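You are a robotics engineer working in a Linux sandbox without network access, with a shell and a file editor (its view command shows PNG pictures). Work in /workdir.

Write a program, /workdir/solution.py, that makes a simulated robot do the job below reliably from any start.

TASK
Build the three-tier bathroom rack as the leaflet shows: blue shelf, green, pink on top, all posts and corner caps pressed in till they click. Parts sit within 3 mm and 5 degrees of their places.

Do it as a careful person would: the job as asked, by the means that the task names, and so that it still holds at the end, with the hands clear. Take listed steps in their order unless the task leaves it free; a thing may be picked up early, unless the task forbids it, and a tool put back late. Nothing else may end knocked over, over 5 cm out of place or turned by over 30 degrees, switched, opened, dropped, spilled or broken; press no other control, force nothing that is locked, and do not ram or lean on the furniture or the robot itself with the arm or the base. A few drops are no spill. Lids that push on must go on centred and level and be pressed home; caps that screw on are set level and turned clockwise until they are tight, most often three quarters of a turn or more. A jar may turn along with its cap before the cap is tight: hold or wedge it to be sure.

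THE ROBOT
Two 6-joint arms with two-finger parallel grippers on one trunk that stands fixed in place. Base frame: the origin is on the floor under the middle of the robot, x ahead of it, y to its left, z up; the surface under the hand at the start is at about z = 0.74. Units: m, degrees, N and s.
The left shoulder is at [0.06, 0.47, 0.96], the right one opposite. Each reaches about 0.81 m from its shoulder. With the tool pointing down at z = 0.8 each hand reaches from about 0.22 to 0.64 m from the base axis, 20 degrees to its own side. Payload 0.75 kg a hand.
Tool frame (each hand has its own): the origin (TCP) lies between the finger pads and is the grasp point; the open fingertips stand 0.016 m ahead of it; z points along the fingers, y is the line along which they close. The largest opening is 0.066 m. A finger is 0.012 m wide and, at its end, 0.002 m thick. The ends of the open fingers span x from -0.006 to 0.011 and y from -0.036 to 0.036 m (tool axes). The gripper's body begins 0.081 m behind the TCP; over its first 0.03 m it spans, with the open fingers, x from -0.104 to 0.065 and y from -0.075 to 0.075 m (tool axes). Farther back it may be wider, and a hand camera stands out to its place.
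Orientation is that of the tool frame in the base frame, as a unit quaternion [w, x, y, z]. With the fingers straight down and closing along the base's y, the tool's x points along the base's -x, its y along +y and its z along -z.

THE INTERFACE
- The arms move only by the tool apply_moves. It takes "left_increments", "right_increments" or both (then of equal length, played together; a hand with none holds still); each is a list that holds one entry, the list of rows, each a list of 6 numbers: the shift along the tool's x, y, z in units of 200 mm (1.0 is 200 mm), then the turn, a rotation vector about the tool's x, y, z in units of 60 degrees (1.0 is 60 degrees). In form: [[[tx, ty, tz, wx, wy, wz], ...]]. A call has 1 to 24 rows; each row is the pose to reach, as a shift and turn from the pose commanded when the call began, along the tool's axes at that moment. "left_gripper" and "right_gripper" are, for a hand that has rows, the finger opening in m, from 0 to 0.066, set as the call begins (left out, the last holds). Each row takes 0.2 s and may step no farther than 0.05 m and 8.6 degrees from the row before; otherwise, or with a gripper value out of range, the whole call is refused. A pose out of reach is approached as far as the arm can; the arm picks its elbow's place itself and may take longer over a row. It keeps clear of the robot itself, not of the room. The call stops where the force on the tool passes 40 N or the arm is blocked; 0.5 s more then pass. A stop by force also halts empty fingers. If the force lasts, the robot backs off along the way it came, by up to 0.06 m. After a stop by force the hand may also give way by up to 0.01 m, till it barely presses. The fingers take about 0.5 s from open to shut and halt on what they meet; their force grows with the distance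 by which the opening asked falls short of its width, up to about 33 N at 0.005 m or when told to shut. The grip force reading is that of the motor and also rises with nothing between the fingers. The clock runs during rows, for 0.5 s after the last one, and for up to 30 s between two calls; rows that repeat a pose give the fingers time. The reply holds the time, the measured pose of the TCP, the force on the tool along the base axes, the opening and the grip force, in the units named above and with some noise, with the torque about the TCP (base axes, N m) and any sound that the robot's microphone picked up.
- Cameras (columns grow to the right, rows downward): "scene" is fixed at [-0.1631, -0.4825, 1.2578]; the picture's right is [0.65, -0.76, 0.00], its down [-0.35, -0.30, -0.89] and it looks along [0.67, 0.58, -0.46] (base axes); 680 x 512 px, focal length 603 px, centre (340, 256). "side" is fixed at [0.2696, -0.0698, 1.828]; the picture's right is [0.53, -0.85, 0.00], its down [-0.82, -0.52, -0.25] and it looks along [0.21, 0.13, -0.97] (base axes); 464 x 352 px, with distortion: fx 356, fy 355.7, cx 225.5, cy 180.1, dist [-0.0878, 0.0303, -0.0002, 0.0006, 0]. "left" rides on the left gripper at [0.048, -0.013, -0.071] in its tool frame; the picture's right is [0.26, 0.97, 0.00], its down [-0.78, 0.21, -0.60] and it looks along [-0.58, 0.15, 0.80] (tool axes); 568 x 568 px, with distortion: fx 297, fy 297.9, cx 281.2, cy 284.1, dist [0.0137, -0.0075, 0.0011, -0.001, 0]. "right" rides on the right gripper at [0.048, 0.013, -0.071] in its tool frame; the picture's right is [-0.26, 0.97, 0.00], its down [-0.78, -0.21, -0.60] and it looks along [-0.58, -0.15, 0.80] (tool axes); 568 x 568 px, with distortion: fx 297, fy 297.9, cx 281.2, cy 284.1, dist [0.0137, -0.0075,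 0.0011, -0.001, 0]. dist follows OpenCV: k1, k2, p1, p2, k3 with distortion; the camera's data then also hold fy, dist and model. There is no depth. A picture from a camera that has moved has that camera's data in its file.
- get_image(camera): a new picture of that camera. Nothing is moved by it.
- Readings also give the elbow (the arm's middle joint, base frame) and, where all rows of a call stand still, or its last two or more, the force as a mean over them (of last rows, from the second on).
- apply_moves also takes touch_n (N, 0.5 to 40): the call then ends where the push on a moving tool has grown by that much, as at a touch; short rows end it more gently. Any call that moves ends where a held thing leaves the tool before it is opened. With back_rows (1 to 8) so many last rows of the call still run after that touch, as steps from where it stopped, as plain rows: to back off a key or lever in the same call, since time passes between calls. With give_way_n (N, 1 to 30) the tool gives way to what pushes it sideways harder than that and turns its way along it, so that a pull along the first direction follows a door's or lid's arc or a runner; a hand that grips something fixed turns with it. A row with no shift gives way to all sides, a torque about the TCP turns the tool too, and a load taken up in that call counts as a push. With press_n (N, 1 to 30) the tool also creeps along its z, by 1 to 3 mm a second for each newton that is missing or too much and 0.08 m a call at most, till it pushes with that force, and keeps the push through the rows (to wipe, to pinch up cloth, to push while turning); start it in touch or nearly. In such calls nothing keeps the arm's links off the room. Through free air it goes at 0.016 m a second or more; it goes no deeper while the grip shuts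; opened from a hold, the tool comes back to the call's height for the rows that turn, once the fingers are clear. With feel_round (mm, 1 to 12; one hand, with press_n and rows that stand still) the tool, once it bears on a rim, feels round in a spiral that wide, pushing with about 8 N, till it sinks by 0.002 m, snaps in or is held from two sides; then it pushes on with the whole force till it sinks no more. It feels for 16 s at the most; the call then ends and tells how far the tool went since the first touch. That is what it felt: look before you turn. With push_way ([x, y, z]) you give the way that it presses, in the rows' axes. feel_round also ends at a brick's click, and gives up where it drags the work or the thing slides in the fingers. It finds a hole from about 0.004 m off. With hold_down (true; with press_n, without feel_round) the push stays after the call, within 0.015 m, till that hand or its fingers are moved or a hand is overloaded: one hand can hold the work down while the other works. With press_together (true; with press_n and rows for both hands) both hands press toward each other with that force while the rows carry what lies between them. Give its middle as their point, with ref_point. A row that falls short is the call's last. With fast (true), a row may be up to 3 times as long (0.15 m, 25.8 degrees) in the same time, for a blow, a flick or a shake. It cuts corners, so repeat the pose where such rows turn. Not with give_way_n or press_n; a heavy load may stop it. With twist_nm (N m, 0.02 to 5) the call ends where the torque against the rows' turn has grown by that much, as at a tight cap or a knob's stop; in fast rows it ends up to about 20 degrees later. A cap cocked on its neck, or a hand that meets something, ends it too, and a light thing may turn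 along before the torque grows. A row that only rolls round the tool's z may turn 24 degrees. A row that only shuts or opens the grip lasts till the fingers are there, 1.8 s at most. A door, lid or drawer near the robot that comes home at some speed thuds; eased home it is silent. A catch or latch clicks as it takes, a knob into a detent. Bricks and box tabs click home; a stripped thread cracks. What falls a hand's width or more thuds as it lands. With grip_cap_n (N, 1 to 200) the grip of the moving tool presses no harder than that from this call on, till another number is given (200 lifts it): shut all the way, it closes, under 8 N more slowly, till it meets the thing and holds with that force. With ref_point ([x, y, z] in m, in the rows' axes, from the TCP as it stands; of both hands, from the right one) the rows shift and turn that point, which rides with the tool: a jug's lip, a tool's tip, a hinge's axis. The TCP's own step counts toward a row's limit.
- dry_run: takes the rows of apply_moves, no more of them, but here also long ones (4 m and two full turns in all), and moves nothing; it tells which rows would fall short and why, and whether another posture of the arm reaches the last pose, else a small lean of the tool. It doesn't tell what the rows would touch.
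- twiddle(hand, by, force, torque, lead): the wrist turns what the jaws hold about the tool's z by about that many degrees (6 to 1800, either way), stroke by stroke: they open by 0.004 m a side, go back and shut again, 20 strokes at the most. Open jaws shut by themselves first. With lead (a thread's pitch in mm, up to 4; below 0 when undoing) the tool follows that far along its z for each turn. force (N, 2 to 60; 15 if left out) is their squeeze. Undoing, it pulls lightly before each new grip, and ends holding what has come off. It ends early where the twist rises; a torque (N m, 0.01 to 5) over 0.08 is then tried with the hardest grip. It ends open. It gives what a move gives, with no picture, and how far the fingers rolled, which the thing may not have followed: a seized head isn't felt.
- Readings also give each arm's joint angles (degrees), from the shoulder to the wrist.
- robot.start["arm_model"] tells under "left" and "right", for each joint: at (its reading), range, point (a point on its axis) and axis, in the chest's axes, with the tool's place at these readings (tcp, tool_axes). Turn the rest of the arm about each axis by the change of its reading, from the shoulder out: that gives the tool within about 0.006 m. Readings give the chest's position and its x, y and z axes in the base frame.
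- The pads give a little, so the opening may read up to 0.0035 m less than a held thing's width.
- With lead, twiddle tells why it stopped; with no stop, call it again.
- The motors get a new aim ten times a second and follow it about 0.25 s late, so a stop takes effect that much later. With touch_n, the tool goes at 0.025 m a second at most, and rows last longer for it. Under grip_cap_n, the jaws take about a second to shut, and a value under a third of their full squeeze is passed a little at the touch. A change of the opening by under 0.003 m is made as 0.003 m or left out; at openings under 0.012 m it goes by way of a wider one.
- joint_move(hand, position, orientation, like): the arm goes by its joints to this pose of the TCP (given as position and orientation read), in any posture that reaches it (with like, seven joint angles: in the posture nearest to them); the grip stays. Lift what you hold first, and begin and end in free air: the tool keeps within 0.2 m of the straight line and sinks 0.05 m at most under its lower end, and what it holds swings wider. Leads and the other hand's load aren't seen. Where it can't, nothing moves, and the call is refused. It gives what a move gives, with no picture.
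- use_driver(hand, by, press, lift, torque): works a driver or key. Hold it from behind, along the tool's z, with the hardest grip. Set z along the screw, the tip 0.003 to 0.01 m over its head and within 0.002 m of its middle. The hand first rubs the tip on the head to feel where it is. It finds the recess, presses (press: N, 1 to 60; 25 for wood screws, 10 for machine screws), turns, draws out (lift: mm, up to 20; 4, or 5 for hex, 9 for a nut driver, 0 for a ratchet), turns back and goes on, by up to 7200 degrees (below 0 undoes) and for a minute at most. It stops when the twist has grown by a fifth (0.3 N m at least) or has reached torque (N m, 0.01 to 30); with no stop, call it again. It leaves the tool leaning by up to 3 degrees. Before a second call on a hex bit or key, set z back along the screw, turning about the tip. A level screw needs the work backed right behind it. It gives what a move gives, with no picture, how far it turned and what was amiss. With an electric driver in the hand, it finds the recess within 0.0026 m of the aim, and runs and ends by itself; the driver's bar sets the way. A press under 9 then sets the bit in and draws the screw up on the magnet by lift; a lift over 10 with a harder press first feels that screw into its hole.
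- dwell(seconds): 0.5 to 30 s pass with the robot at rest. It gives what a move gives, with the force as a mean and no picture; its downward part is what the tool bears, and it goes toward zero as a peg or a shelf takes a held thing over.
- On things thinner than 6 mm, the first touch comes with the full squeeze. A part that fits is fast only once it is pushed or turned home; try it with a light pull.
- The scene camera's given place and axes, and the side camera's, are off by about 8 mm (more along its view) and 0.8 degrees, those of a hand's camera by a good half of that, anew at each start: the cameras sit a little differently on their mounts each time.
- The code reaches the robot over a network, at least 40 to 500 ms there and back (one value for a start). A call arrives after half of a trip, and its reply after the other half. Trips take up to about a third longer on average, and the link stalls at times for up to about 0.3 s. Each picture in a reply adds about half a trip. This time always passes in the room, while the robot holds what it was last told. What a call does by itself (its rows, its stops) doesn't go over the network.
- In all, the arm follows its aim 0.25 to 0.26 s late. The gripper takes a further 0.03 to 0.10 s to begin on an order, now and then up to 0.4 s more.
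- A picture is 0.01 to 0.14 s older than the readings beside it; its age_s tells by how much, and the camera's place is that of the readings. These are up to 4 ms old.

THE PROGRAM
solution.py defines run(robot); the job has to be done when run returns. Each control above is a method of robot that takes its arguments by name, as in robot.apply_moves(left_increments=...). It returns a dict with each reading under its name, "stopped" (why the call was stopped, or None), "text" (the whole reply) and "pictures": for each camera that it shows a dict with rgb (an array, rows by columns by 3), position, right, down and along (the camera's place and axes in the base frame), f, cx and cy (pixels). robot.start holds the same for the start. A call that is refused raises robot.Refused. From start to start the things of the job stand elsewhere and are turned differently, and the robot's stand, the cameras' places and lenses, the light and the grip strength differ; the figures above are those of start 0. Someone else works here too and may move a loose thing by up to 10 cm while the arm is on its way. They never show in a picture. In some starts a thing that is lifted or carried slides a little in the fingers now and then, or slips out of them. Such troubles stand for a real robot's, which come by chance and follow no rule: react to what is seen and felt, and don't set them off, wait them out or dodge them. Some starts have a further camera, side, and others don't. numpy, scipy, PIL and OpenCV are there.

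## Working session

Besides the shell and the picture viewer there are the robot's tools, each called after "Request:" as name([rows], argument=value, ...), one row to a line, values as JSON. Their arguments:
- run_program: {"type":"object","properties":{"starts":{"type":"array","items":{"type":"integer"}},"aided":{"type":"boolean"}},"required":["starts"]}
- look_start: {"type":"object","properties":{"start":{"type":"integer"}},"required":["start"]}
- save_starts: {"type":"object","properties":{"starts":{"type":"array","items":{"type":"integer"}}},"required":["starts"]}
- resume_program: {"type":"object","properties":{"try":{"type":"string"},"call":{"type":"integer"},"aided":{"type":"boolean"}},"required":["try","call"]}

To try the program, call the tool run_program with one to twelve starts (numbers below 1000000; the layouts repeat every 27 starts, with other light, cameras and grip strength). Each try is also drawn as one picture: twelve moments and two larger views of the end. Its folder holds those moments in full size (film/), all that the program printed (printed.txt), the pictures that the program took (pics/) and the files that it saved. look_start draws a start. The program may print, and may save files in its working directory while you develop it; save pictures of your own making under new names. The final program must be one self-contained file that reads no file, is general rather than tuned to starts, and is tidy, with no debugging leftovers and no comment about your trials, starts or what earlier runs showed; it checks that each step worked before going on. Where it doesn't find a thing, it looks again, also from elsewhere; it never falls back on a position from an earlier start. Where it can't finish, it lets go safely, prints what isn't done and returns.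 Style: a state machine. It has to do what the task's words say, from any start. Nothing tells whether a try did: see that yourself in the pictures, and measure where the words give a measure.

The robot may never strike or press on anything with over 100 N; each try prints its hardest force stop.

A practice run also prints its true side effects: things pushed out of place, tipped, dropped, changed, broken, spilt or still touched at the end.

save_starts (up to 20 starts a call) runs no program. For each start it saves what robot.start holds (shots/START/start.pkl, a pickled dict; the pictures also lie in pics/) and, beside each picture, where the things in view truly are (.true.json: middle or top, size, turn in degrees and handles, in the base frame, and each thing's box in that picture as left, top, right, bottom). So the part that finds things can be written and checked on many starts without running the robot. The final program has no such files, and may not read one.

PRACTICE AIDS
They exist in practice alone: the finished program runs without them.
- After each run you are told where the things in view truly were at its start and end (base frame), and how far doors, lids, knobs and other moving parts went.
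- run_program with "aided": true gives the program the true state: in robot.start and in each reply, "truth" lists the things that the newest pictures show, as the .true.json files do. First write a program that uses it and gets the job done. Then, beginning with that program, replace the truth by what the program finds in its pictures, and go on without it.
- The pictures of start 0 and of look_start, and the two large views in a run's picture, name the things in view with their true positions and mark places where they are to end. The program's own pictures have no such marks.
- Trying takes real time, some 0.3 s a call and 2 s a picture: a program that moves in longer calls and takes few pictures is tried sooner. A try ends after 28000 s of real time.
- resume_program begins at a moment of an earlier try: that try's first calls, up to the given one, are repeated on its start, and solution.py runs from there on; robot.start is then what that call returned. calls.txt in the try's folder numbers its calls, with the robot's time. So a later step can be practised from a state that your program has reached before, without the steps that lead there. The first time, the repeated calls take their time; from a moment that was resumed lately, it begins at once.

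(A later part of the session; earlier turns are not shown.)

```bash
cd /workdir; cat src/00_header.py src/20_parts.py src/65_grips.py dev/t_mock.py dev/t_plan.py dev/exp.py dev/lib.py
```

```text
"""Build the three-tier bathroom rack with two arms.

The hand cameras find the parts, and pictures of the shelves calibrate both
arms. The left hand does all the fitting, pointing straight down. The right
hand fetches the posts and caps and hands them over.
"""
import re
from copy import copy
from dataclasses import dataclass
from functools import cached_property
from itertools import product

import cv2
import numpy as np
from scipy.spatial.transform import Rotation


# ------------------------------------------------------------------- parts
# A shelf's frame lies in the middle of its top, x along its length.
# A pin is a post or a cap. Its frame lies in the shoulder that comes to rest
# on the shelf, and its z points away from the peg.

TABLE = 0.74
FARTHEST = 0.86         # no part beyond this x could be reached
COLOURS = ('blue', 'green', 'pink')
SHELF_HALF = np.array([105.4, 70.5]) * MM
SHELF_WALL = 3.5 * MM
SHELF_FLOOR = 29.85 * MM
SHELF_HEIGHT = {'blue': 42 * MM, 'green': 34 * MM, 'pink': 34 * MM}
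HOLES = np.array([[94, 59, 0], [-94, 59, 0], [-94, -59, 0], [94, -59, 0]]) * MM
TIER = 100 * MM
PEG = 14 * MM
STAND_HALF = np.array([100, 80]) * MM
STAND_TOP = TABLE + 22 * MM
SOCKETS = np.array([(x, y, 0) for x in (-78, -26, 26, 78) for y in (-58, 0, 58)]) * MM


def rings(*profile, centre=(0, 0, 0), count=48):
    """Points of a solid of revolution, from (height, radius) pairs in mm."""
    round_ = np.array([level(a) for a in np.arange(count) * 2 * np.pi / count])
    return np.vstack([(round_ * r + Z * z) * MM for z, r in profile]) + centre


@dataclass(frozen=True, eq=False)
class PinKind:
    name: str
    radius: float
    body: float
    top: float
    pieces: tuple


LOWER_PEG = rings((-14, 4.5), (-12.5, 6), (0, 6))
POST = PinKind('post', 9 * MM, 66 * MM, 80 * MM, (
    LOWER_PEG, rings((0, 9), (66, 9)), rings((66, 6), (78.5, 6), (80, 4.5))))
CAP = PinKind('cap', 11 * MM, 18 * MM, 18 * MM, (
    LOWER_PEG, rings((0, 10.9), (10, 11), (14, 10), (16.5, 8.2), (18, 4.2))))
TIER_PINS = (POST, POST, CAP)
POST_ENDS_SWAPPED = pose(turn(X * np.pi), POST.body * Z)


def shelf_hull(colour):
    """Points whose convex hull is the shelf's."""
    depth = SHELF_HEIGHT[colour] / MM
    return np.vstack([rings((0, 11.4), (-32, 10.8), (-depth, 8), centre=hole, count=16)
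                      for hole in HOLES])


def shelf_edges():
    """Points on the edges that a shelf shows from above.

    For each: place, direction, the side on which the plastic is lit, and the
    width of the narrowest feature beside it.
    """
    edges = []

    def line(a, b, side, width, count):
        a, b = np.array(a, float), np.array(b, float)
        for t in (np.arange(count) + 0.5) / count:
            edges.append((a + (b - a) * t, unit(b - a), side, width))

    def arc(centre, radius, middle, half, side, width, count):
        for a in middle + half * ((2 * np.arange(count) + 1) / count - 1):
            edges.append((centre + radius * level(a), level(a + np.pi / 2), side * level(a), width))

    (long_, wide), wall, floor = SHELF_HALF / MM, SHELF_WALL / MM, -SHELF_FLOOR / MM
    for s in (1, -1):
        line((-90, s * wide, 0), (90, s * wide, 0), -s * Y, 30, 40)
        line((s * long_, -55, 0), (s * long_, 55, 0), -s * X, 30, 25)
        line((-82, s * (wide - wall), 0), (82, s * (wide - wall), 0), s * Y, 12, 30)
        line((s * (long_ - wall), -47, 0), (s * (long_ - wall), 47, 0), s * X, 12, 18)
    for hole in HOLES / MM:
        outward = heading(np.sign(hole))
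        arc(hole, 11.4, outward, 0.8, -1, 30, 6)
        arc(hole, 10.8, outward + np.pi, 1.5, -1, 12, 10)
        arc(hole - 0.7 * Z, 6.1, 0, np.pi, 1, 12, 20)
    for x in np.arange(-9, 10) * 9.585:
        for y0, y1 in ((-59.2, -26.6), (-20.1, 20.1), (26.6, 59.2)):
            for s in (1, -1):
                line((x + s * 1.37, y0 + 2, floor), (x + s * 1.37, y1 - 2, floor), s * X, 4, 3)
            line((x - 1, y0, floor), (x + 1, y0, floor), -Y, 4, 1)
            line((x - 1, y1, floor), (x + 1, y1, floor), Y, 4, 1)
    place, direction, side, width = map(np.array, zip(*edges))
    return place * MM, direction, side, width * MM


SHELF_EDGES = shelf_edges()


# ------------------------------------------------------------------- grips

STANDOFF = 0.055        # a hand takes its last look from this far back


@dataclass
class Grip:
    """One way to hold a part."""
    grasp: np.ndarray       # the part's pose in the tool
    width: float
    opening: float
    cost: float
    slew: float = None      # for a rough grip, how far the part turns as the fingers shut


def backed(T, distance):
    return shifted(T, -distance * T[:3, 2])


def grasp_at(axes, point, depth):
    """A part's pose in a tool with these axes, whose fingertips pass this point of it by depth."""
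    return inverse(pose(axes, point - axes @ (PAD, 0, FINGERTIP - depth)))


def top_grips(kind, leans=(0,), peg=False):
    """Grips from a pin's end: of its top, or of a cap's peg."""
    height, depth, width = ((-9.5 * MM, 5.5 * MM, 12 * MM) if peg else (8 * MM, 5.5 * MM, 22 * MM) if kind is CAP
                            else (55 * MM, 11 * MM, 18 * MM))
    return [Grip(grasp_at(aimed(spin * DEG, lean * DEG + np.pi * peg, roll), height * Z, depth),
                 width, width + 16 * MM, (lean / 25) ** 2)
            for lean in leans for spin in range(0, 360, 15) for roll in (0, np.pi)[:1 + bool(lean)]]


def side_grips(kind, height, width, play=14 * MM, skews=None):
    """Grips of a lying pin, whose x points down. Skews turn the hand from square to it, for rough grips.

    The other hand gets at the free end only if that doesn't point back toward this one.
    """
    grips, free_end = [], 0 if skews else np.sign((kind.top - PEG) / 2 - height)
    for askew, spin, lean, roll in product(skews or (0,), range(-24, 25, 8), range(-54, 55, 6), (0, np.pi)):
        opening = width + play - abs(spin) / 6 * MM
        axes = turn(X * askew * DEG) @ aimed(spin * DEG, (90 + lean) * DEG, roll)
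        corner = 4.8 * MM * abs(axes[0, 0]) + (opening / 2 + 2 * MM) * abs(axes[0, 1])
        depth = min((kind.radius - 1.0 * MM - corner) / axes[0, 2], kind.radius - 2.5 * MM)
        if depth > 3.5 * MM and lean * free_end >= 0:
            slew = wrapped(askew, 90)
            cost = (spin / 20) ** 2 + ((lean - 10 * free_end) / 30) ** 2 + (slew / 20) ** 2
            grips.append(Grip(grasp_at(axes, height * Z, depth), width, opening, cost, skews and slew * DEG))
    return grips


PEG_GRIPS = side_grips(CAP, -10.5 * MM, 12 * MM)
HEAD_GRIPS = side_grips(CAP, 7 * MM, 22 * MM, 12 * MM)
ROUGH_GRIPS = (side_grips(CAP, 6 * MM, 23 * MM, 10 * MM, (0, -12, 12, -24, 24, -36, 36))
               + side_grips(CAP, 2 * MM, 32 * MM, 10 * MM, (90, 78, 102, 66, 114)))
LYING_POST_GRIPS = side_grips(POST, 20 * MM, 18 * MM) + side_grips(POST, 46 * MM, 18 * MM)


def wall_grips():
    """Grips of a shelf by one of its walls."""
    grips = []
    for side, slip, lean, roll in product(range(4), (0, -0.02, 0.02, -0.04, 0.04), (0, -12, 12, -24, 24), (0, np.pi)):
        outward, along = level(side * np.pi / 2), level((side + 1) * np.pi / 2)
        point = outward * (SHELF_HALF[side % 2] - SHELF_WALL / 2) + along * slip - 0.012 * Z
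        if side % 2 or abs(slip) < 0.03:
            grips.append(Grip(grasp_at(aimed(heading(along), lean * DEG, roll), point, 0.012), SHELF_WALL, 0.024,
                              0.4 * (1 - side % 2) + (slip / 0.025) ** 2 + (lean / 15) ** 2))
    return grips


WALL_GRIPS = wall_grips()
STAND_GRIPS = top_grips(POST, (0, 9, 18, 27, 36, 45))
READY_GRIPS = {kind: top_grips(kind) for kind in (POST, CAP)}       # those in which a pin can be fitted


def strain(arm, q):
    """A cost for a posture near the joints' limits, or far from where the arm is."""
    room = np.minimum(q - arm.chain.low, arm.chain.high - q)
    return 0.5 * np.exp(-room / (5 * DEG)).sum() + 0.06 * np.abs(q - arm.q).sum() + 0.1 * q[3] ** 2 + arm.whim @ np.sin(1.5 * q)


def best_grip(arm, obstacles, part, grips, further=lambda grip: 0.0):
    """The best of these grips that the arm can reach for a part at this pose, with its cost.

    further gives what it costs to go on with a grip, or None if that can't be done.
    """
    options = []
    for grip in grips:
        tool = part @ inverse(grip.grasp)
        q = arm.solve(tool)
        if q is not None:
            options.append((grip.cost + strain(arm, q), grip, tool, q))
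    best, spaces = (np.inf, None), {}
    for cost, grip, tool, q in sorted(options, key=lambda option: option[0]):
        if cost >= best[0]:
            break
        way = [q] + [arm.solve(backed(tool, back)) for back in (0.015, STANDOFF)]
        if any(q is None for q in way) or np.abs(np.diff(way, axis=0)).max() > 50 * DEG:
            continue
        if grip.opening not in spaces:
            spaces[grip.opening] = Space(arm, obstacles, grip.opening)
        room = min(spaces[grip.opening].clearance(q, low_work=0.02) for q in way)
        extra = further(grip) if room > 0 else None
        if extra is not None:
            best = min(best, (cost + extra + 3 * np.exp(-room / (4 * MM)), grip), key=lambda option: option[0])
    return best


from t_plan import *
V=len(sys.argv)>1 and sys.argv[1]=='-v'
lib.LOG_=(lambda *a:print(*a) if a[0].startswith('   ') else 0) if V else lambda *a:0
lib.DEBUG=lambda *a:0
class S:
    def __init__(s,arm):s.arm=arm;s.tool=arm.pose
def follow(s,path,touching=False,opening=None):
    s.q=path[-1].copy();s.command=s.q.copy()
    if opening is not None:s.opening=opening
def grip(s,o):
    s.opening=o if o>0 else (s.opening if s.load else getattr(s,'w',0));return s.opening
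Arm.follow=follow;Arm.grip=grip;Arm.look=lambda s:S(s);Arm.press=lambda *a:True
_close=Hands.close_on
def close_on(s,arm,tool,g,what):arm.w=g.width-1.3*MM;_close(s,arm,tool,g,what);arm.w=0
Hands.close_on=close_on
lib.sight_pin=lambda shots,kind,T,*a:Fit(T,None,100,100)
lib.refine_shelf=lambda shot,c,T,*a:Fit(T,None,100,100)
Hands.sight_tier=lambda s,shot,tier:s.scene.tier_pose(tier)
Hands.peep_past_shelf=lambda s,shot:shifted(s.holding_at(s.scene.tier_pose(s.scene.tiers)),.04*Z)
def survey(s):
    if s.missing(CAP) or s.missing(POST):print('  lost')
Eyes.survey=survey;Eyes.inspect=lambda s:s.look_at_rack(3)
lib.past_load=lambda s:s
Eyes.find_again=lambda s,arm,pin:[s.look_at(arm,pin.middle,(.14,.22),6) for _ in range(3)]
ims=[]
for s in map(int,sys.argv[1+V:]):
    J=job(s);seq=[];t=time.time()
    lib.STATE=lambda j,st:0
    for name in('pick_pin','hand_over','wipe','pick_shelf','set_pin_down'):
        def wrap(f,name):
            def g(*a):
                if name=='pick_pin':
                    c=best_grip(a[0],J.scene.obstacles(a[1]),a[1].pose,a[2])[0]
                    seq.append(f"{a[0].side[0].upper()}{a[1].kind.name[0]}{'~' if a[2] is ROUGH_GRIPS else ''}{c:.1f}")
                else:seq.append({'hand_over':'h','wipe':'WIPE','pick_shelf':'['+str(a[0])[0]+']','set_pin_down':'down'}[name])
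                return f(*a)
            return g
        setattr(J.hands,name,wrap(getattr(J.hands,name),name))
    lib.print=lambda *a:seq.append('<'+' '.join(map(str,a))+'>')
    J.hands.park(J.left);J.hands.park(J.right)
    J.run(J.choose_site)
    print(s,round(time.time()-t),' '.join(seq).replace(' h','h'),flush=True)
from lib import *
import lib
from t_grips import scene as tscene
rooms=pickle.load(open('/workdir/v/rooms.pkl','rb'))
lib.LOG_=lambda *a:print(*a)
def job(s):
    st=pickle.load(open(f'/workdir/shots/{s}/start.pkl','rb'));J=Job(Fake(st));sc=J.scene
    J.left.calibrated=J.right.calibrated=True
    sh,stand,pins=tscene(s);sc.shelves=sh;sc.stand=stand;sc.pins=[Pin(k,T) for k,T in pins]
    front,wall,lx=rooms[s][:3]
    far=max([carry(T,outline(SHELF_HALF,0,.1))[:,0].max() for c,T in sh.items() if c=='blue']+[p.middle[0] for p in sc.pins if p.middle[1]>-.15])
    sc.front,sc.wall=front,wall;lx=max(lx,far+.02,.62)
    sc.leaflet=beads((lx,-.15,TABLE),(lx,.25,TABLE),.01)
    sc.border=min([p.middle[1] for p in sc.pins]+list(carry(stand,outline(STAND_HALF,0,.1))[:,1]))-.12
    sc.charted,sc.stale=True,False
    return J
def plot(J,name=None):
    S=420;sc=J.scene
    px=lambda p:(int((0.9-p[1])*S),int((0.85-p[0])*S))
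    im=np.full((int(.7*S),int(1.4*S),3),235,np.uint8)
    for sh in(.47,-.47):
        for r in(.545,.66):cv2.circle(im,px((.06,sh)),int(r*S),(190,190,190),1)
    cv2.line(im,px((sc.front,1)),px((sc.front,-1)),(0,0,0),1);cv2.line(im,px((0,sc.wall)),px((1,sc.wall)),(0,0,0),1)
    for p in sc.leaflet:cv2.circle(im,px(p),1,(0,0,0))
    R=lambda T,h:np.array([px(p) for p in carry(T,outline(h,0,1))]).reshape(-1,1,2)
    for c,T in sc.shelves.items():cv2.fillPoly(im,[R(T,SHELF_HALF)],{'blue':(200,100,0),'green':(0,160,0),'pink':(160,90,220)}[c])
    cv2.fillPoly(im,[R(sc.stand,STAND_HALF)],(90,170,210))
    if J.planner.site is not None:cv2.polylines(im,[R(J.planner.site,SHELF_HALF)],True,(0,0,0),2)
    for p in sc.pins:
        if p.upright:cv2.circle(im,px(p.middle),3,(0,0,0),-1)
        else:cv2.line(im,px(carry(p.pose,-PEG*Z)),px(p.pose[:3,3]),(0,0,255),3);cv2.line(im,px(carry(p.pose,4*MM*Z)),px(carry(p.pose,(p.kind.top-4*MM)*Z)),(0,0,255),7)
    cv2.putText(im,str(name),(3,15),0,.6,(0,0,0));return im
if __name__=='__main__':
    ims=[]
    for s in map(int,sys.argv[2:]):
        J=job(s);t=time.time();P=J.planner
        try:
            for k in range(4):
                r=P.choose_site()
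                if r is None:break
                for pin in P.in_the_way(r[1]):J.scene.pins.remove(pin)
                J.scene.shelves[r[0]]=r[1]
        except Trouble as e:r=e
        print(s,k,r,round(time.time()-t,1),flush=True);ims.append(plot(J,s))
    mont(ims,sys.argv[1],3,588)
from lib import *
import lib,traceback
FH=[None];SPY=[None];CNT=[0]
def LOG_(*a):
    if FH[0] is None:FH[0]=open('log.txt','a')
    print(*a,file=FH[0],flush=True)
def loud(*a):
    LOG_('!!',*a);print(f'[{SPY[0].n} {SPY[0].t:.0f}s]',*a)
class Spy:
    """logs every call"""
    def __init__(s,robot): s.r=robot;s.start=robot.start;s.Refused=robot.Refused;s.n=0;s.t=0;s.truth=robot.start.get('truth');s.calls=open('moves.txt','a');SPY[0]=s
    def __getattr__(s,k):
        f=getattr(s.r,k)
        def g(**a):
            r=f(**a);s.n+=1
            if r.get('truth'):s.truth=r['truth']
            s.t=r.get('time_s',s.t)
            if k!='get_image' and 'time_s' in r:
                h='right' if 'right_increments' in a or a.get('hand')=='right' else 'left'
                extra=[l for l in r['text'].split('\n') if not l.startswith(('right_','left_','chest','time_s','left joints','right joints','truth'))]
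                line=('   #',s.n,h[0],'t',r['time_s'],'rows',len(a.get(h+'_increments',[[]])[0]),'p',np.array(r[h+'_position'])*1000,'F',r[h+'_contact_force'],'w',r[h+'_grip_width'],r[h+'_grip_force'],{x:y for x,y in a.items() if 'incr' not in x} or '',extra or '')
                print(*line,file=s.calls,flush=True)
                if extra:LOG_(*line)
            return r
        return g
def pr(T): return f'{T[:3,3]*1000} z{T[:3,2].round(3)} yaw {heading(T[:3,0])/DEG:.2f}'
def pack(s): return dict(rgb=np.float16(s.rgb),eye=s.eye,tool=s.tool,focal=s.focal,centre=s.centre,dist=s.dist,free=np.packbits(s.free),side=s.arm.side,opening=s.opening,q=s.q)
def DEBUG(tag,shot,what,found,expected):
    CNT[0]+=1;g=gap(found.pose,expected)/np.repeat([MM,DEG],3);R=shot.tool[:3,:3]
    LOG_(f'  [{CNT[0]} #{SPY[0].n}] {tag} {shot.arm.side[0]} {getattr(what,"name",what)} share {found.share:.2f} hits {found.hits:.0f} moved(tool) {R.T@g[:3]} {R.T@g[3:]} in tool {(inverse(shot.tool)@found.pose)[:3,3]/MM}')
    def uv(T):
        if isinstance(what,str):return shot.pixels(carry(T,SHELF_EDGES[0]))
        return shot.pixels(carry(T,silhouette(shot,inverse(shot.eye)@T,what.pieces,3)[0]))
    im=canvas(shot,2);dots(im,uv(expected),2,(0,0,255),2);dots(im,uv(found.pose),2,(0,255,255),3);outline_free(im,shot,2)
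    cv2.putText(im,f'{CNT[0]} {tag}',(10,40),0,1.2,(255,255,255),2);cv2.imwrite(f'd{CNT[0]:03d}_{tag}.jpg',im,[1,80])
    pickle.dump(dict(pack(shot),tag=tag,what=getattr(what,'name',what),found=found.pose,expected=expected),open(f'd{CNT[0]:03d}.pkl','wb'))
def SHOTS_(shots):
    pickle.dump([pack(s) for s in shots],open(f'shots_{SPY[0].n}.pkl','wb'));LOG_('  shots',SPY[0].n,len(shots))
class _P(pickle.Pickler):
    def persistent_id(s,o):
        if isinstance(o,(Spy,Fake)):return 'robot'
        if o is POST:return 'POST'
        if o is CAP:return 'CAP'
        if isinstance(o,Shot):return 'shot'
def STATE(job,state):
    s=SPY[0];sc=job.scene
    LOG_(f'== {state.__name__} #{s.n} t {s.t:.0f} tiers {sc.tiers} seated {len(sc.seated)} clicked {len(sc.clicked)} loose {len(sc.pins)}')
    if state.__name__!='calibrate':_P(open(f'ck_{s.n}.pkl','wb')).dump((job,state.__name__))
def restore(robot,f):
    class U(pickle.Unpickler):
        def persistent_load(s,k):return {'robot':robot,'POST':POST,'CAP':CAP,'shot':None}[k]
    job,name=U(open(f,'rb')).load();job.eyes.first_shots=[];return job,name
def hooks():
    lib.LOG_,lib.DEBUG,lib.SHOTS_,lib.STATE,lib.print=LOG_,DEBUG,SHOTS_,STATE,loud
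def dev_run(robot,run=None,call=None,state=None):
    hooks();robot=Spy(robot);t=time.process_time()
    if run is None: job=Job(robot);name='calibrate'
    else:
        job,name=restore(robot,glob.glob(f'/workdir/runs/{run}/ck_{call}.pkl')[0]);robot.n=call
        job.left.read(robot.start);job.right.read(robot.start)
    try:job.run(getattr(job,state or name))
    except Exception:
        LOG_(traceback.format_exc());print(traceback.format_exc()[-900:])
    loud('end: setbacks',job.setbacks,'detours',job.detours,'cpu',round(time.process_time()-t))
import glob,pickle,time,sys,os
def load(g,upto='99'):
    src=''.join(open(f).read() for f in sorted(glob.glob('/workdir/src/*.py')) if os.path.basename(f)[:2]<=upto)
    open('/tmp/_all_%d.py'%os.getuid(),'w').write(src)
    exec(compile(src,'/tmp/_all_%d.py'%os.getuid(),'exec'),g)
load(globals())
np.set_printoptions(precision=2,suppress=True,linewidth=220)
def canvas(shot,s=1): return cv2.resize((255*np.clip(shot.rgb[...,::-1]/220,0,1)**.75).astype(np.uint8),None,fx=s,fy=s,interpolation=cv2.INTER_CUBIC)
def dots(im,uv,s=1,col=(0,255,255),r=3):
    for u in uv:
        if np.abs(u).max()<2000: cv2.circle(im,tuple(np.rint(((u+.5)*s-.5)*4).astype(int)),r,col,-1,cv2.LINE_AA,2)
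    return im
def outline_free(im,shot,s=1):
    c,_=cv2.findContours(cv2.resize(shot.free.astype(np.uint8),None,fx=s,fy=s),cv2.RETR_LIST,cv2.CHAIN_APPROX_NONE);cv2.drawContours(im,c,-1,(0,0,255),1);return im
class Fake:
    def __init__(s,start): s.start=start
def replay_shot(arm,pic,opening=.066):
    arm.q=arm.chain.backward(camera_pose(pic)@inverse(arm.given_mount));arm.opening=opening;return Shot(arm,pic)
from mont import mont

def load_shots(f): return [load_debug(d)[0] for d in pickle.load(open(f,'rb'))]
def load_debug(f):
    d=f if isinstance(f,dict) else pickle.load(open(f,'rb'));s=Shot.__new__(Shot)
    s.rgb=np.float32(d['rgb']);s.eye=d['eye'];s.tool=d['tool'];s.focal=d['focal'];s.centre=d['centre'];s.dist=d['dist'];s.opening=d['opening']
    s.free=np.unpackbits(d['free'])[:s.rgb.shape[0]*s.rgb.shape[1]].reshape(s.rgb.shape[:2])>0
    class A:calibrated=True;mount=inverse(d['tool'])@d['eye'];side=d['side']
    s.arm=A;return s,d
```

```bash
cd /workdir; cat src/80_eyes.py src/72_chart.py src/55_calibration.py
```

```text
# -------------------------------------------------------- what the eyes do

SHELF_LOOKOUTS = ((0.42, 0.16), (0.40, 0.44), (0.60, 0.52), (0.58, 0.22), (0.45, 0.62), (0.45, -0.05))
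TABLE_LOOKOUTS = ((0.36, 0.70), (0.58, 0.62), (0.34, 0.48), (0.60, 0.40), (0.33, 0.24), (0.60, 0.20),
                  (0.46, 0.12), (0.62, 0.04), (0.33, 0.04), (0.33, -0.08), (0.62, -0.04), (0.48, -0.12),
                  (0.62, -0.20), (0.31, -0.20), (0.56, -0.34), (0.34, -0.34))
WHOLE_TABLE = (0.14, -0.56), (FARTHEST, 1.1)


class Eyes:
    """Looks for the parts with the hand cameras and keeps the scene up to date."""

    def __init__(self, hands):
        self.hands, self.scene = hands, hands.scene
        self.random = hands.random
        self.first_shots = []

    def look_at(self, arm, point, distances=(0.17, 0.3), choices=12):
        """A picture of a point, from the steepest of some random postures that show it."""
        space, options = Space(arm, self.scene.obstacles(), None if arm.load else OPEN, arm.load), []
        for n in range(8000):
            distance = self.random.uniform(*distances) + 0.04 * (n // 1000)
            swerve, tilt, roll = self.random.uniform((-50, -25, -130), (50, 55, 130)) * DEG
            axes = aimed(arm.azimuth(point) + swerve, tilt, roll)
            tool = pose(axes, point - axes @ (-0.12 * distance, 0, distance))
            q = arm.solve(tool)
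            if q is not None and space.clearance(q) > space.margin + 5 * MM:
                slant = angle_between(carry(tool, arm.mount[:3, 3]) - point, Z)
                options.append((2 * slant ** 2 + strain(arm, q), tool))
            if len(options) >= choices or options and n > 2000:
                break
        else:
            raise Trouble(f'the {arm.side} camera cannot be brought to see a place')
        self.hands.go(arm, min(options, key=lambda option: option[0])[1], None if arm.load else OPEN)
        return past_load(arm.look())

    def look_round(self, points):
        hands = self.hands
        return [self.look_at(hands.left if point[1] > 0 else hands.right, np.array(point)) for point in points]

    # Before the work

    def spot_shelves(self, shot):
        found = {colour: find_shelf(shot, colour, TABLE + SHELF_HEIGHT[colour]) for colour in COLOURS}
        found = {colour: sight for colour, sight in found.items() if sight is not None}
        self.scene.shelves.update({colour: sight.pose for colour, sight in found.items()})
        return found

    def find_shelves(self):
        for x, y in SHELF_LOOKOUTS * 2:
            self.spot_shelves(self.look_at(self.hands.left, np.array([x, y, TABLE]), (0.26, 0.36)))
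            if len(self.scene.shelves) == len(COLOURS):
                return
        raise Trouble('not all shelves are seen')

    def calibrate(self):
        """Look at the shelves from many sides till each arm's errors are known."""
        hands, scene = self.hands, self.scene
        calibration, self.first_shots = Calibration([hands.left, hands.right]), []
        for arm, farthest in ((hands.left, 0.28), (hands.right, 0.36)):
            hands.park(hands.other(arm))
            for n in range(30):
                nearest = min(COLOURS, key=lambda colour: scene.shelves[colour][1, 3])
                colour = COLOURS[n % 3] if arm is hands.left else nearest
                shot = self.look_at(arm, scene.shelves[colour][:3, 3], (0.14, farthest), choices=1)
                self.first_shots.append(shot)
                for colour, found in self.spot_shelves(shot).items():
                    calibration.add(shot, colour, found)
                useful = {tuple(view[1]) for view in calibration.views if view[0] is arm}
                if len(useful) > 3 and calibration.solve() < 2.5 and len(useful) >= 12:
                    break
            else:
                raise Trouble(f'the {arm.side} arm cannot be calibrated')
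            arm.calibrated = True
            LOG_(arm.side, n, np.median(calibration.misfits), arm.errors / np.r_[[DEG] * 12, [MM] * 3, [DEG] * 3, [MM] * 3])
        for shot in self.first_shots:
            shot.relocate()

    # Taking stock

    def best_sight(self, shots, colour, height):
        """The pose of a level shelf at about this height, from the pictures that show most of it."""
        shots = sorted(shots, key=lambda shot: -(shot.coloured(colour) & shot.free).sum())[:4]
        sights = [sight for sight in (find_shelf(shot, colour, height) for shot in shots) if sight is not None]
        return max(sights, key=lambda sight: sight.hits).pose if sights else None

    def chart_shelves(self, shots):
        """Place the rack and the loose shelves. False if one isn't found."""
        scene = self.scene
        if scene.tiers < len(COLOURS) and len(scene.clicked) == scene.tiers * len(HOLES):
            colour, place = COLOURS[scene.tiers], scene.tier_pose(scene.tiers)
            T = self.best_sight(shots, colour, place[2, 3])
            if T is not None and norm(T[:3, 3] - place[:3, 3]) < 6 * MM:
                scene.tiers += 1
                del scene.shelves[colour]
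        top = self.best_sight(shots, COLOURS[scene.tiers - 1], scene.tier_pose(scene.tiers - 1)[2, 3])
        if top is None:
            return False
        scene.note_tier(top)
        for colour in COLOURS[scene.tiers:]:
            T = self.best_sight(shots, colour, TABLE + SHELF_HEIGHT[colour])
            if T is None:
                return False
            scene.shelves[colour] = T
        return True

    def filled_corners(self, shots):
        """The corners of the top shelf in which a pin is seen."""
        tier = self.scene.tiers - 1
        return {(tier, corner) for corner in range(len(HOLES))
                if standing_pin(shots, TIER_PINS[tier], self.scene.seat(tier, corner)[:3, 3]) is not None}

    def bare_cells(self, chart):
        """The cells of the table on which no shelf stands; the shelves and the rack are hidden."""
        scene, (x, y, _) = self.scene, np.moveaxis(chart.cells, -1, 0)
        bare = (x > scene.front) & (y < scene.wall - 8 * MM)
        if len(scene.leaflet):
            bare &= x < np.interp(y, scene.leaflet[:, 1], scene.leaflet[:, 0] - 8 * MM, np.inf, np.inf)
        for T in scene.shelves.values():
            bare &= ~chart.within(T, SHELF_HALF)
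        hulls = [carry(T, shelf_hull(colour)) for colour, T in scene.shelves.items()]
        hulls += [carry(scene.tier_pose(tier), shelf_hull(COLOURS[tier])) for tier in range(1, scene.tiers)]
        chart.hide(hulls + [piece for pin in scene.rack_pins() for piece in pin.pieces])
        return bare

    def on_table(self, chart, bare, kinds):
        """The pins that lie on the table, apart from those known."""
        stand = carry(self.scene.stand, box_corners(np.array([[[*-STAND_HALF, TABLE - STAND_TOP], [*STAND_HALF, 0]]])))
        chart.hide([stand] + [piece for pin in self.scene.pins for piece in pin.pieces])
        return chart.lying_pins(TABLE, bare & ~chart.within(self.scene.stand, STAND_HALF), kinds)

    def strays(self, shots):
        """The pins that have fallen into a shelf or on to the stand."""
        scene = self.scene
        trays = [scene.tier_pose(scene.tiers - 1)] + [scene.shelves[colour] for colour in COLOURS[scene.tiers:]]
        for floor, half in [(shifted(T, -SHELF_FLOOR * Z), SHELF_HALF) for T in trays] + [(scene.stand, STAND_HALF)]:
            kinds = [kind for kind in (POST, CAP) if self.missing(kind)]
            if kinds:
                chart = Chart(shots, floor[:2, 3] - 0.16, floor[:2, 3] + 0.16)
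                chart.hide([piece for pin in scene.pins + scene.rack_pins() for piece in pin.pieces])
                yield from chart.lying_pins(floor[2, 3], chart.within(floor, half - 6 * MM), kinds)

    def missing(self, kind):
        """How many pins of a kind are not accounted for."""
        scene, holder = self.scene, self.hands.holder
        known = [pin.kind for pin in scene.pins + scene.rack_pins()] + ([holder.load.what] if holder else [])
        return max(len(HOLES) * TIER_PINS.count(kind) - known.count(kind), 0)

    def note_pins(self, pins):
        for pin in pins:
            if pin is not None and self.missing(pin.kind):
                self.scene.pins.append(pin)

    def take_stock(self, shots):
        """Bring the scene up to date. True if every part is accounted for."""
        scene = self.scene
        if not scene.charted:
            scene.front, scene.wall, scene.leaflet = Chart(shots + self.first_shots, *WHOLE_TABLE).room()
        if not self.chart_shelves(shots):
            return False
        if scene.charted:
            below = {seat for seat in scene.seated if seat[0] < scene.tiers - 1}
            scene.seated = below | scene.clicked | self.filled_corners(shots)
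        chart = Chart(shots, *WHOLE_TABLE)
        bare = self.bare_cells(chart)
        stand = chart.stand(bare)
        if stand is None:
            return False
        scene.stand, scene.pins = stand, []
        self.note_pins(standing_pin(chart.shots, POST, socket) for socket in carry(stand, SOCKETS))
        self.note_pins(self.on_table(chart, bare, [kind for kind in (POST, CAP) if self.missing(kind)]))
        self.note_pins(self.strays(shots))
        rightmost = min([pin.middle[1] for pin in scene.pins] + list(carry(stand, outline(STAND_HALF, 0, 0.1))[:, 1]))
        scene.border = min(scene.border, rightmost - 0.07) if scene.charted else rightmost - 0.12
        scene.charted, scene.stale = True, False
        return not self.missing(POST) and not self.missing(CAP)

    def look_at_rack(self, count):
        top = self.scene.tier_pose(self.scene.tiers - 1)[:3, 3]
        return [self.look_at(self.hands.left, top, (0.12, 0.22), 3) for _ in range(count)]

    def survey(self):
        """Look over the whole table, and again from elsewhere if something isn't found."""
        scene, shots = self.scene, []
        scene.stale = True
        for round_ in range(3):
            places = TABLE_LOOKOUTS + self.random.normal(0, 0.03 * round_, (len(TABLE_LOOKOUTS), 2))
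            shots += self.look_at_rack(2 * scene.charted)
            shots += self.look_round([(x, min(y, scene.wall - 0.06), TABLE) for x, y in places])
            SHOTS_(shots)
            if self.take_stock(shots):
                return
        if scene.stale:
            raise Trouble('a shelf or the stand is not found')

    def find_again(self, arm, pin):
        """Find where a pin that was put down or pushed has come to lie."""
        shots = [self.look_at(arm, pin.middle, (0.14, 0.22), 6) for _ in range(3)]
        SHOTS_(shots)
        self.scene.pins.remove(pin)
        chart = Chart(shots, pin.middle - 0.15, pin.middle + 0.15)
        self.note_pins(self.on_table(chart, self.bare_cells(chart), [pin.kind]))
        if self.missing(pin.kind):
            raise Trouble(f'a {pin.kind.name} has rolled away')

    # After the work

    def inspect(self):
        """See that the top shelf is level, at its height, and has all its caps."""
        scene, shots = self.scene, self.look_at_rack(3)
        SHOTS_(shots)
        T = self.best_sight(shots, COLOURS[-1], scene.tier_pose(len(COLOURS) - 1)[2, 3])
        if T is None:
            raise Trouble('the top shelf is not in its place')
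        LOG_('  top shelf', (T[:3, 3] - scene.tier_pose(len(COLOURS) - 1)[:3, 3]) / MM, angle_between(T[:3, 2], Z) / DEG)
        scene.note_tier(T)
        if len(self.filled_corners(shots)) < len(HOLES):
            raise Trouble('not all caps are seen on the top shelf')


# ------------------------------------------------------- charting the table

CELL = 2 * MM


def blurred(layer, width):
    return cv2.GaussianBlur(layer, (0, 0), width / CELL)


def clearest(shots, point, count):
    """The pictures that show a point from nearest by."""
    showing = [shot for shot in shots if shot.lookup(shot.free, shot.pixels(point))]
    return sorted(showing, key=lambda shot: norm(shot.eye[:3, 3] - point))[:count]


def agreed_pin(shots, kind, expected, prior):
    """Fit a pin in each picture by itself. Gives the mean share and the best of the poses."""
    fits = [fit([shot], pin_marks(kind), expected, prior, (7, 5, 3, 2, 2)) for shot in shots]
    best = max(fits, key=lambda found: found.hits * found.share ** 2, default=None)
    return sum(found.hits for found in fits) / max(sum(found.count for found in fits), 30), best and best.pose


def standing_pin(shots, kind, seat):
    """The pin that stands in this seat, or None."""
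    expected = pose(None, seat)
    shots = clearest(shots, carry(expected, kind.body / 2 * Z), 4)
    share, T = agreed_pin(shots, kind, expected, spread_in(expected, (3, 3, 1.5), (1, 1, 0.1)))
    axis = carry(expected, beads(0.2 * kind.body * Z, kind.body * Z, kind.body / 8))
    grey = [shot.lookup(shot.greyness, shot.pixels(axis))[shot.lookup(shot.free, shot.pixels(axis))] for shot in shots]
    grey = np.concatenate([[0], *grey]).mean()
    LOG_('    standing', round(share, 2), round(grey, 2), len(shots))
    return Pin(kind, T) if share > 0.3 and grey > 0.7 else None


def lying(kind, middle, yaw):
    """The pose of a pin that lies with its middle at a point."""
    return pose(frame_along(level(yaw), -Z), middle - (kind.top - PEG) / 2 * level(yaw))


def footprint(kind, yaw):
    """A filter that answers to a lying pin with nothing grey round it."""
    half = int((kind.top + PEG) / 2 / CELL) + 6
    inside = np.zeros((2 * half + 1,) * 2, np.uint8)
    for piece in kind.pieces:
        corners = carry(lying(kind, np.zeros(3), yaw), piece)[:, 1::-1] / CELL + half
        cv2.fillConvexPoly(inside, cv2.convexHull(np.rint(16 * corners).astype(np.int32)), 1, shift=4)
    around = cv2.dilate(inside, np.ones((7, 7), np.uint8)) - inside
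    return np.float32(inside / inside.sum() - around / around.sum())


class Chart:
    """Lays what many pictures show on level planes over a patch of the table."""

    def __init__(self, shots, low, high):
        self.shots, self.low = shots, np.array(low[:2], float)
        self.xs, self.ys = (np.arange(low[k], high[k], CELL) for k in (0, 1))
        self.cells = np.stack(np.broadcast_arrays(self.xs[:, None], self.ys, 0.0), -1)

    def layer(self, feature, height):
        """Each cell's mean of a feature over the pictures, the near and steep ones counting most."""
        total, cover = np.zeros((2, *self.cells.shape[:2]), np.float32)
        for shot in self.shots:
            eye = shot.eye[:3, 3]
            near = np.ix_(np.abs(self.xs - eye[0]) < 0.5, np.abs(self.ys - eye[1]) < 0.5)
            P = carry(inverse(shot.eye), self.cells[near] + height * Z)
            uv = shot.project(P)
            weight = shot.lookup(shot.free, uv) * (P[..., 2] > 0.05) * (
                0.1 * max(eye[2] - height, 0) / np.linalg.norm(P, axis=-1) ** 3)
            total[near] += weight * shot.lookup(getattr(shot, feature), uv)
            cover[near] += weight
        return total / (cover + 0.03)

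    def within(self, T, half):
        """The cells inside a rectangle."""
        return (np.abs(carry(inverse(T), self.cells + T[2, 3] * Z)[..., :2]) < half).all(-1)

    def hide(self, pieces):
        self.shots = [shot.without(pieces) for shot in self.shots]

    def room(self):
        """The table's front edge, the wall on its left, and points on the leaflet's foot."""
        wood = self.layer('woodness', TABLE)
        rows = (wood > 0.5).sum(1) > 0.4 / CELL
        columns = (wood[rows] > 0.5).sum(0) > 0.06 / CELL
        if not rows.any() or not columns.any():
            raise Trouble('the table is not seen')
        front, wall = self.xs[rows].min(), self.ys[columns].max()
        white = self.layer('greyness', TABLE) > 0.7
        white &= (self.cells[..., 0] > front + 0.25) & (self.cells[..., 1] < wall - 0.03)
        sheets = blobs(cv2.morphologyEx(np.uint8(white), cv2.MORPH_OPEN, np.ones((1, 25), np.uint8)), 10, 600)
        foot = [self.cells[sheet[:, j].argmax(), j] for sheet in sheets[:1] for j in np.flatnonzero(sheet.any(0))[::5]]
        return front, wall, np.reshape(foot, (-1, 3)) + TABLE * Z

    def stand(self, free):
        """The stand's pose, from its pattern of posts and empty holes."""
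        posts = np.min([self.layer('greyness', STAND_TOP + height) for height in (0.012, 0.035, 0.058)], 0)
        spots = np.maximum(posts, self.layer('darkness', STAND_TOP))
        spots = (blurred(spots, 3 * MM) - blurred(spots, 12 * MM)) * free
        margin, best = int(0.11 / CELL), (0, None)
        padded = np.pad(np.tanh(2 * spots), margin)
        for yaw in np.arange(0, 180, 1.0) * DEG:
            offsets = np.rint(SOCKETS @ about_z(yaw).T / CELL).astype(int) + margin
            score = sum(padded[i:i + len(self.xs), j:j + len(self.ys)] for i, j, _ in offsets) / len(SOCKETS)
            if score.max() > best[0]:
                x, y, _ = self.cells[np.unravel_index(score.argmax(), score.shape)]
                best = score.max(), flat_pose(x, y, STAND_TOP, yaw)
        LOG_('    stand score', best[0])
        return best[1] if best[0] > 0.45 else None

    def lying_pins(self, floor, free, kinds):
        """The posts and caps that lie on a level floor, with their middles in the free cells."""
        grey, pins = self.layer('greyness', floor + 0.01), []
        for kind in kinds:
            yaws = np.arange(24) * np.pi / (24 if kind is POST else 12)
            scores = np.array([cv2.filter2D(grey, -1, footprint(kind, yaw)) for yaw in yaws]) * free
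            for _ in range(10):
                k, i, j = np.unravel_index(scores.argmax(), scores.shape)
                if scores[k, i, j] < 0.45:
                    break
                middle = self.cells[i, j] + (floor + kind.radius) * Z
                shots = clearest(self.shots, middle, 3)
                guesses = [lying(kind, middle, yaws[k] + n * np.pi / 2) for n in range(1 if kind is POST else 4)]
                share, T = max((agreed_pin(shots, kind, T, spread_in(T, (1, 4, 4), (25, 1.5, 0.1))) for T in guesses),
                               key=lambda option: option[0])
                LOG_('    lying', kind.name, middle, round(scores[k, i, j], 2), round(share, 2), len(shots))
                covered = self.within(flat_pose(*middle, yaws[k]), ((kind.top + PEG) / 2 + 4 * MM, 0.016))
                scores[:, covered] = 0
                if share > 0.64:
                    pins.append(Pin(kind, T))
                    free = free & ~covered
        return pins


# ------------------------------------------------------------- calibration

class Calibration:
    """Finds both arms' reading errors from their views of shelves on the table.

    Each view has the shelf's place as three unknowns. They are tied to those of
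    the view before, unless the shelf has been moved in between.
    """

    SPREAD = np.r_[[3 * DEG] * 6, np.array([0.02, 0.7, 0.7, 0.7, 0.7, 0.02]) * DEG,
                   [4 * MM] * 3, [0.5 * DEG] * 3, [1.5 * MM] * 3]

    def __init__(self, arms):
        self.arms, self.views = arms, []

    def add(self, shot, colour, found):
        T = found.pose
        spread = np.linalg.inv(found.information + belief(0.05, 0.5)) + np.diag(
            np.repeat([0.3 * MM, 0.08 * DEG], 3) ** 2)
        self.views.append((shot.arm, shot.q, inverse(shot.eye) @ T, np.linalg.inv(spread), colour))

    def solve(self):
        """Refit the errors. Gives the views' typical misfit in standard deviations."""
        each = len(self.SPREAD)
        shared = each * len(self.arms)
        size = shared + 3 * len(self.views)
        sights = [arm.pose_at(q) @ arm.mount @ seen for arm, q, seen, _, _ in self.views]
        places = np.array([[T[0, 3], T[1, 3], heading(T[:3, 0])] for T in sights])
        for tie in np.geomspace(0.03, 0.1 * MM, 12):
            H, pull, misfits, before = np.zeros((size, size)), np.zeros(size), [], {}

            def add(columns, J, W, error):
                H[np.ix_(columns, columns)] += J.T @ W @ J
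                pull[columns] += J.T @ W @ error

            for k, arm in enumerate(self.arms):
                add(each * k + np.arange(each), np.eye(each), np.diag(self.SPREAD ** -2), -arm.errors)
            for n, (arm, q, seen, W, colour) in enumerate(self.views):
                own = shared + 3 * n + np.arange(3)
                tool = arm.pose_at(q)
                eye = tool @ arm.mount
                T = eye @ seen
                error = gap(flat_pose(*places[n, :2], TABLE + SHELF_HEIGHT[colour], places[n, 2]), T)
                joints, R = arm.chain.jacobian(arm.bent(q), T[:3, 3]), tool[:3, :3]
                mount = np.block([[R, -skew(T[:3, 3] - eye[:3, 3]) @ R], [np.zeros((3, 3)), R]])
                J = np.c_[joints, joints * arm.chain.levers(q), mount, np.eye(6, 3), -np.eye(6)[:, [0, 1, 5]]]
                misfits.append(np.sqrt(error @ W @ error / 6))
                trust = 1 / (1 + (misfits[-1] / (2 + tie / MM)) ** 2) ** 2
                add(np.r_[each * self.arms.index(arm) + np.arange(each), own], J, W * trust, error)
                if colour in before:
                    m, others = before[colour]
                    jump = places[m] - places[n]
                    jump[2] = wrapped(jump[2], np.pi)
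                    W = np.diag((np.array([1, 1, 10]) * tie) ** -2)
                    trust = 1 / (1 + jump @ W @ jump / 9) ** 2
                    add(np.r_[own, others], np.c_[np.eye(3), -np.eye(3)], W * trust, jump)
                before[colour] = n, own
            step = np.linalg.solve(H, pull)
            for k, arm in enumerate(self.arms):
                arm.errors = arm.errors + step[each * k:each * (k + 1)]
            places += step[shared:].reshape(-1, 3)
        self.covariance = np.linalg.inv(H)
        self.places, self.misfits = places, np.array(misfits)
        return float(np.median(misfits))
```

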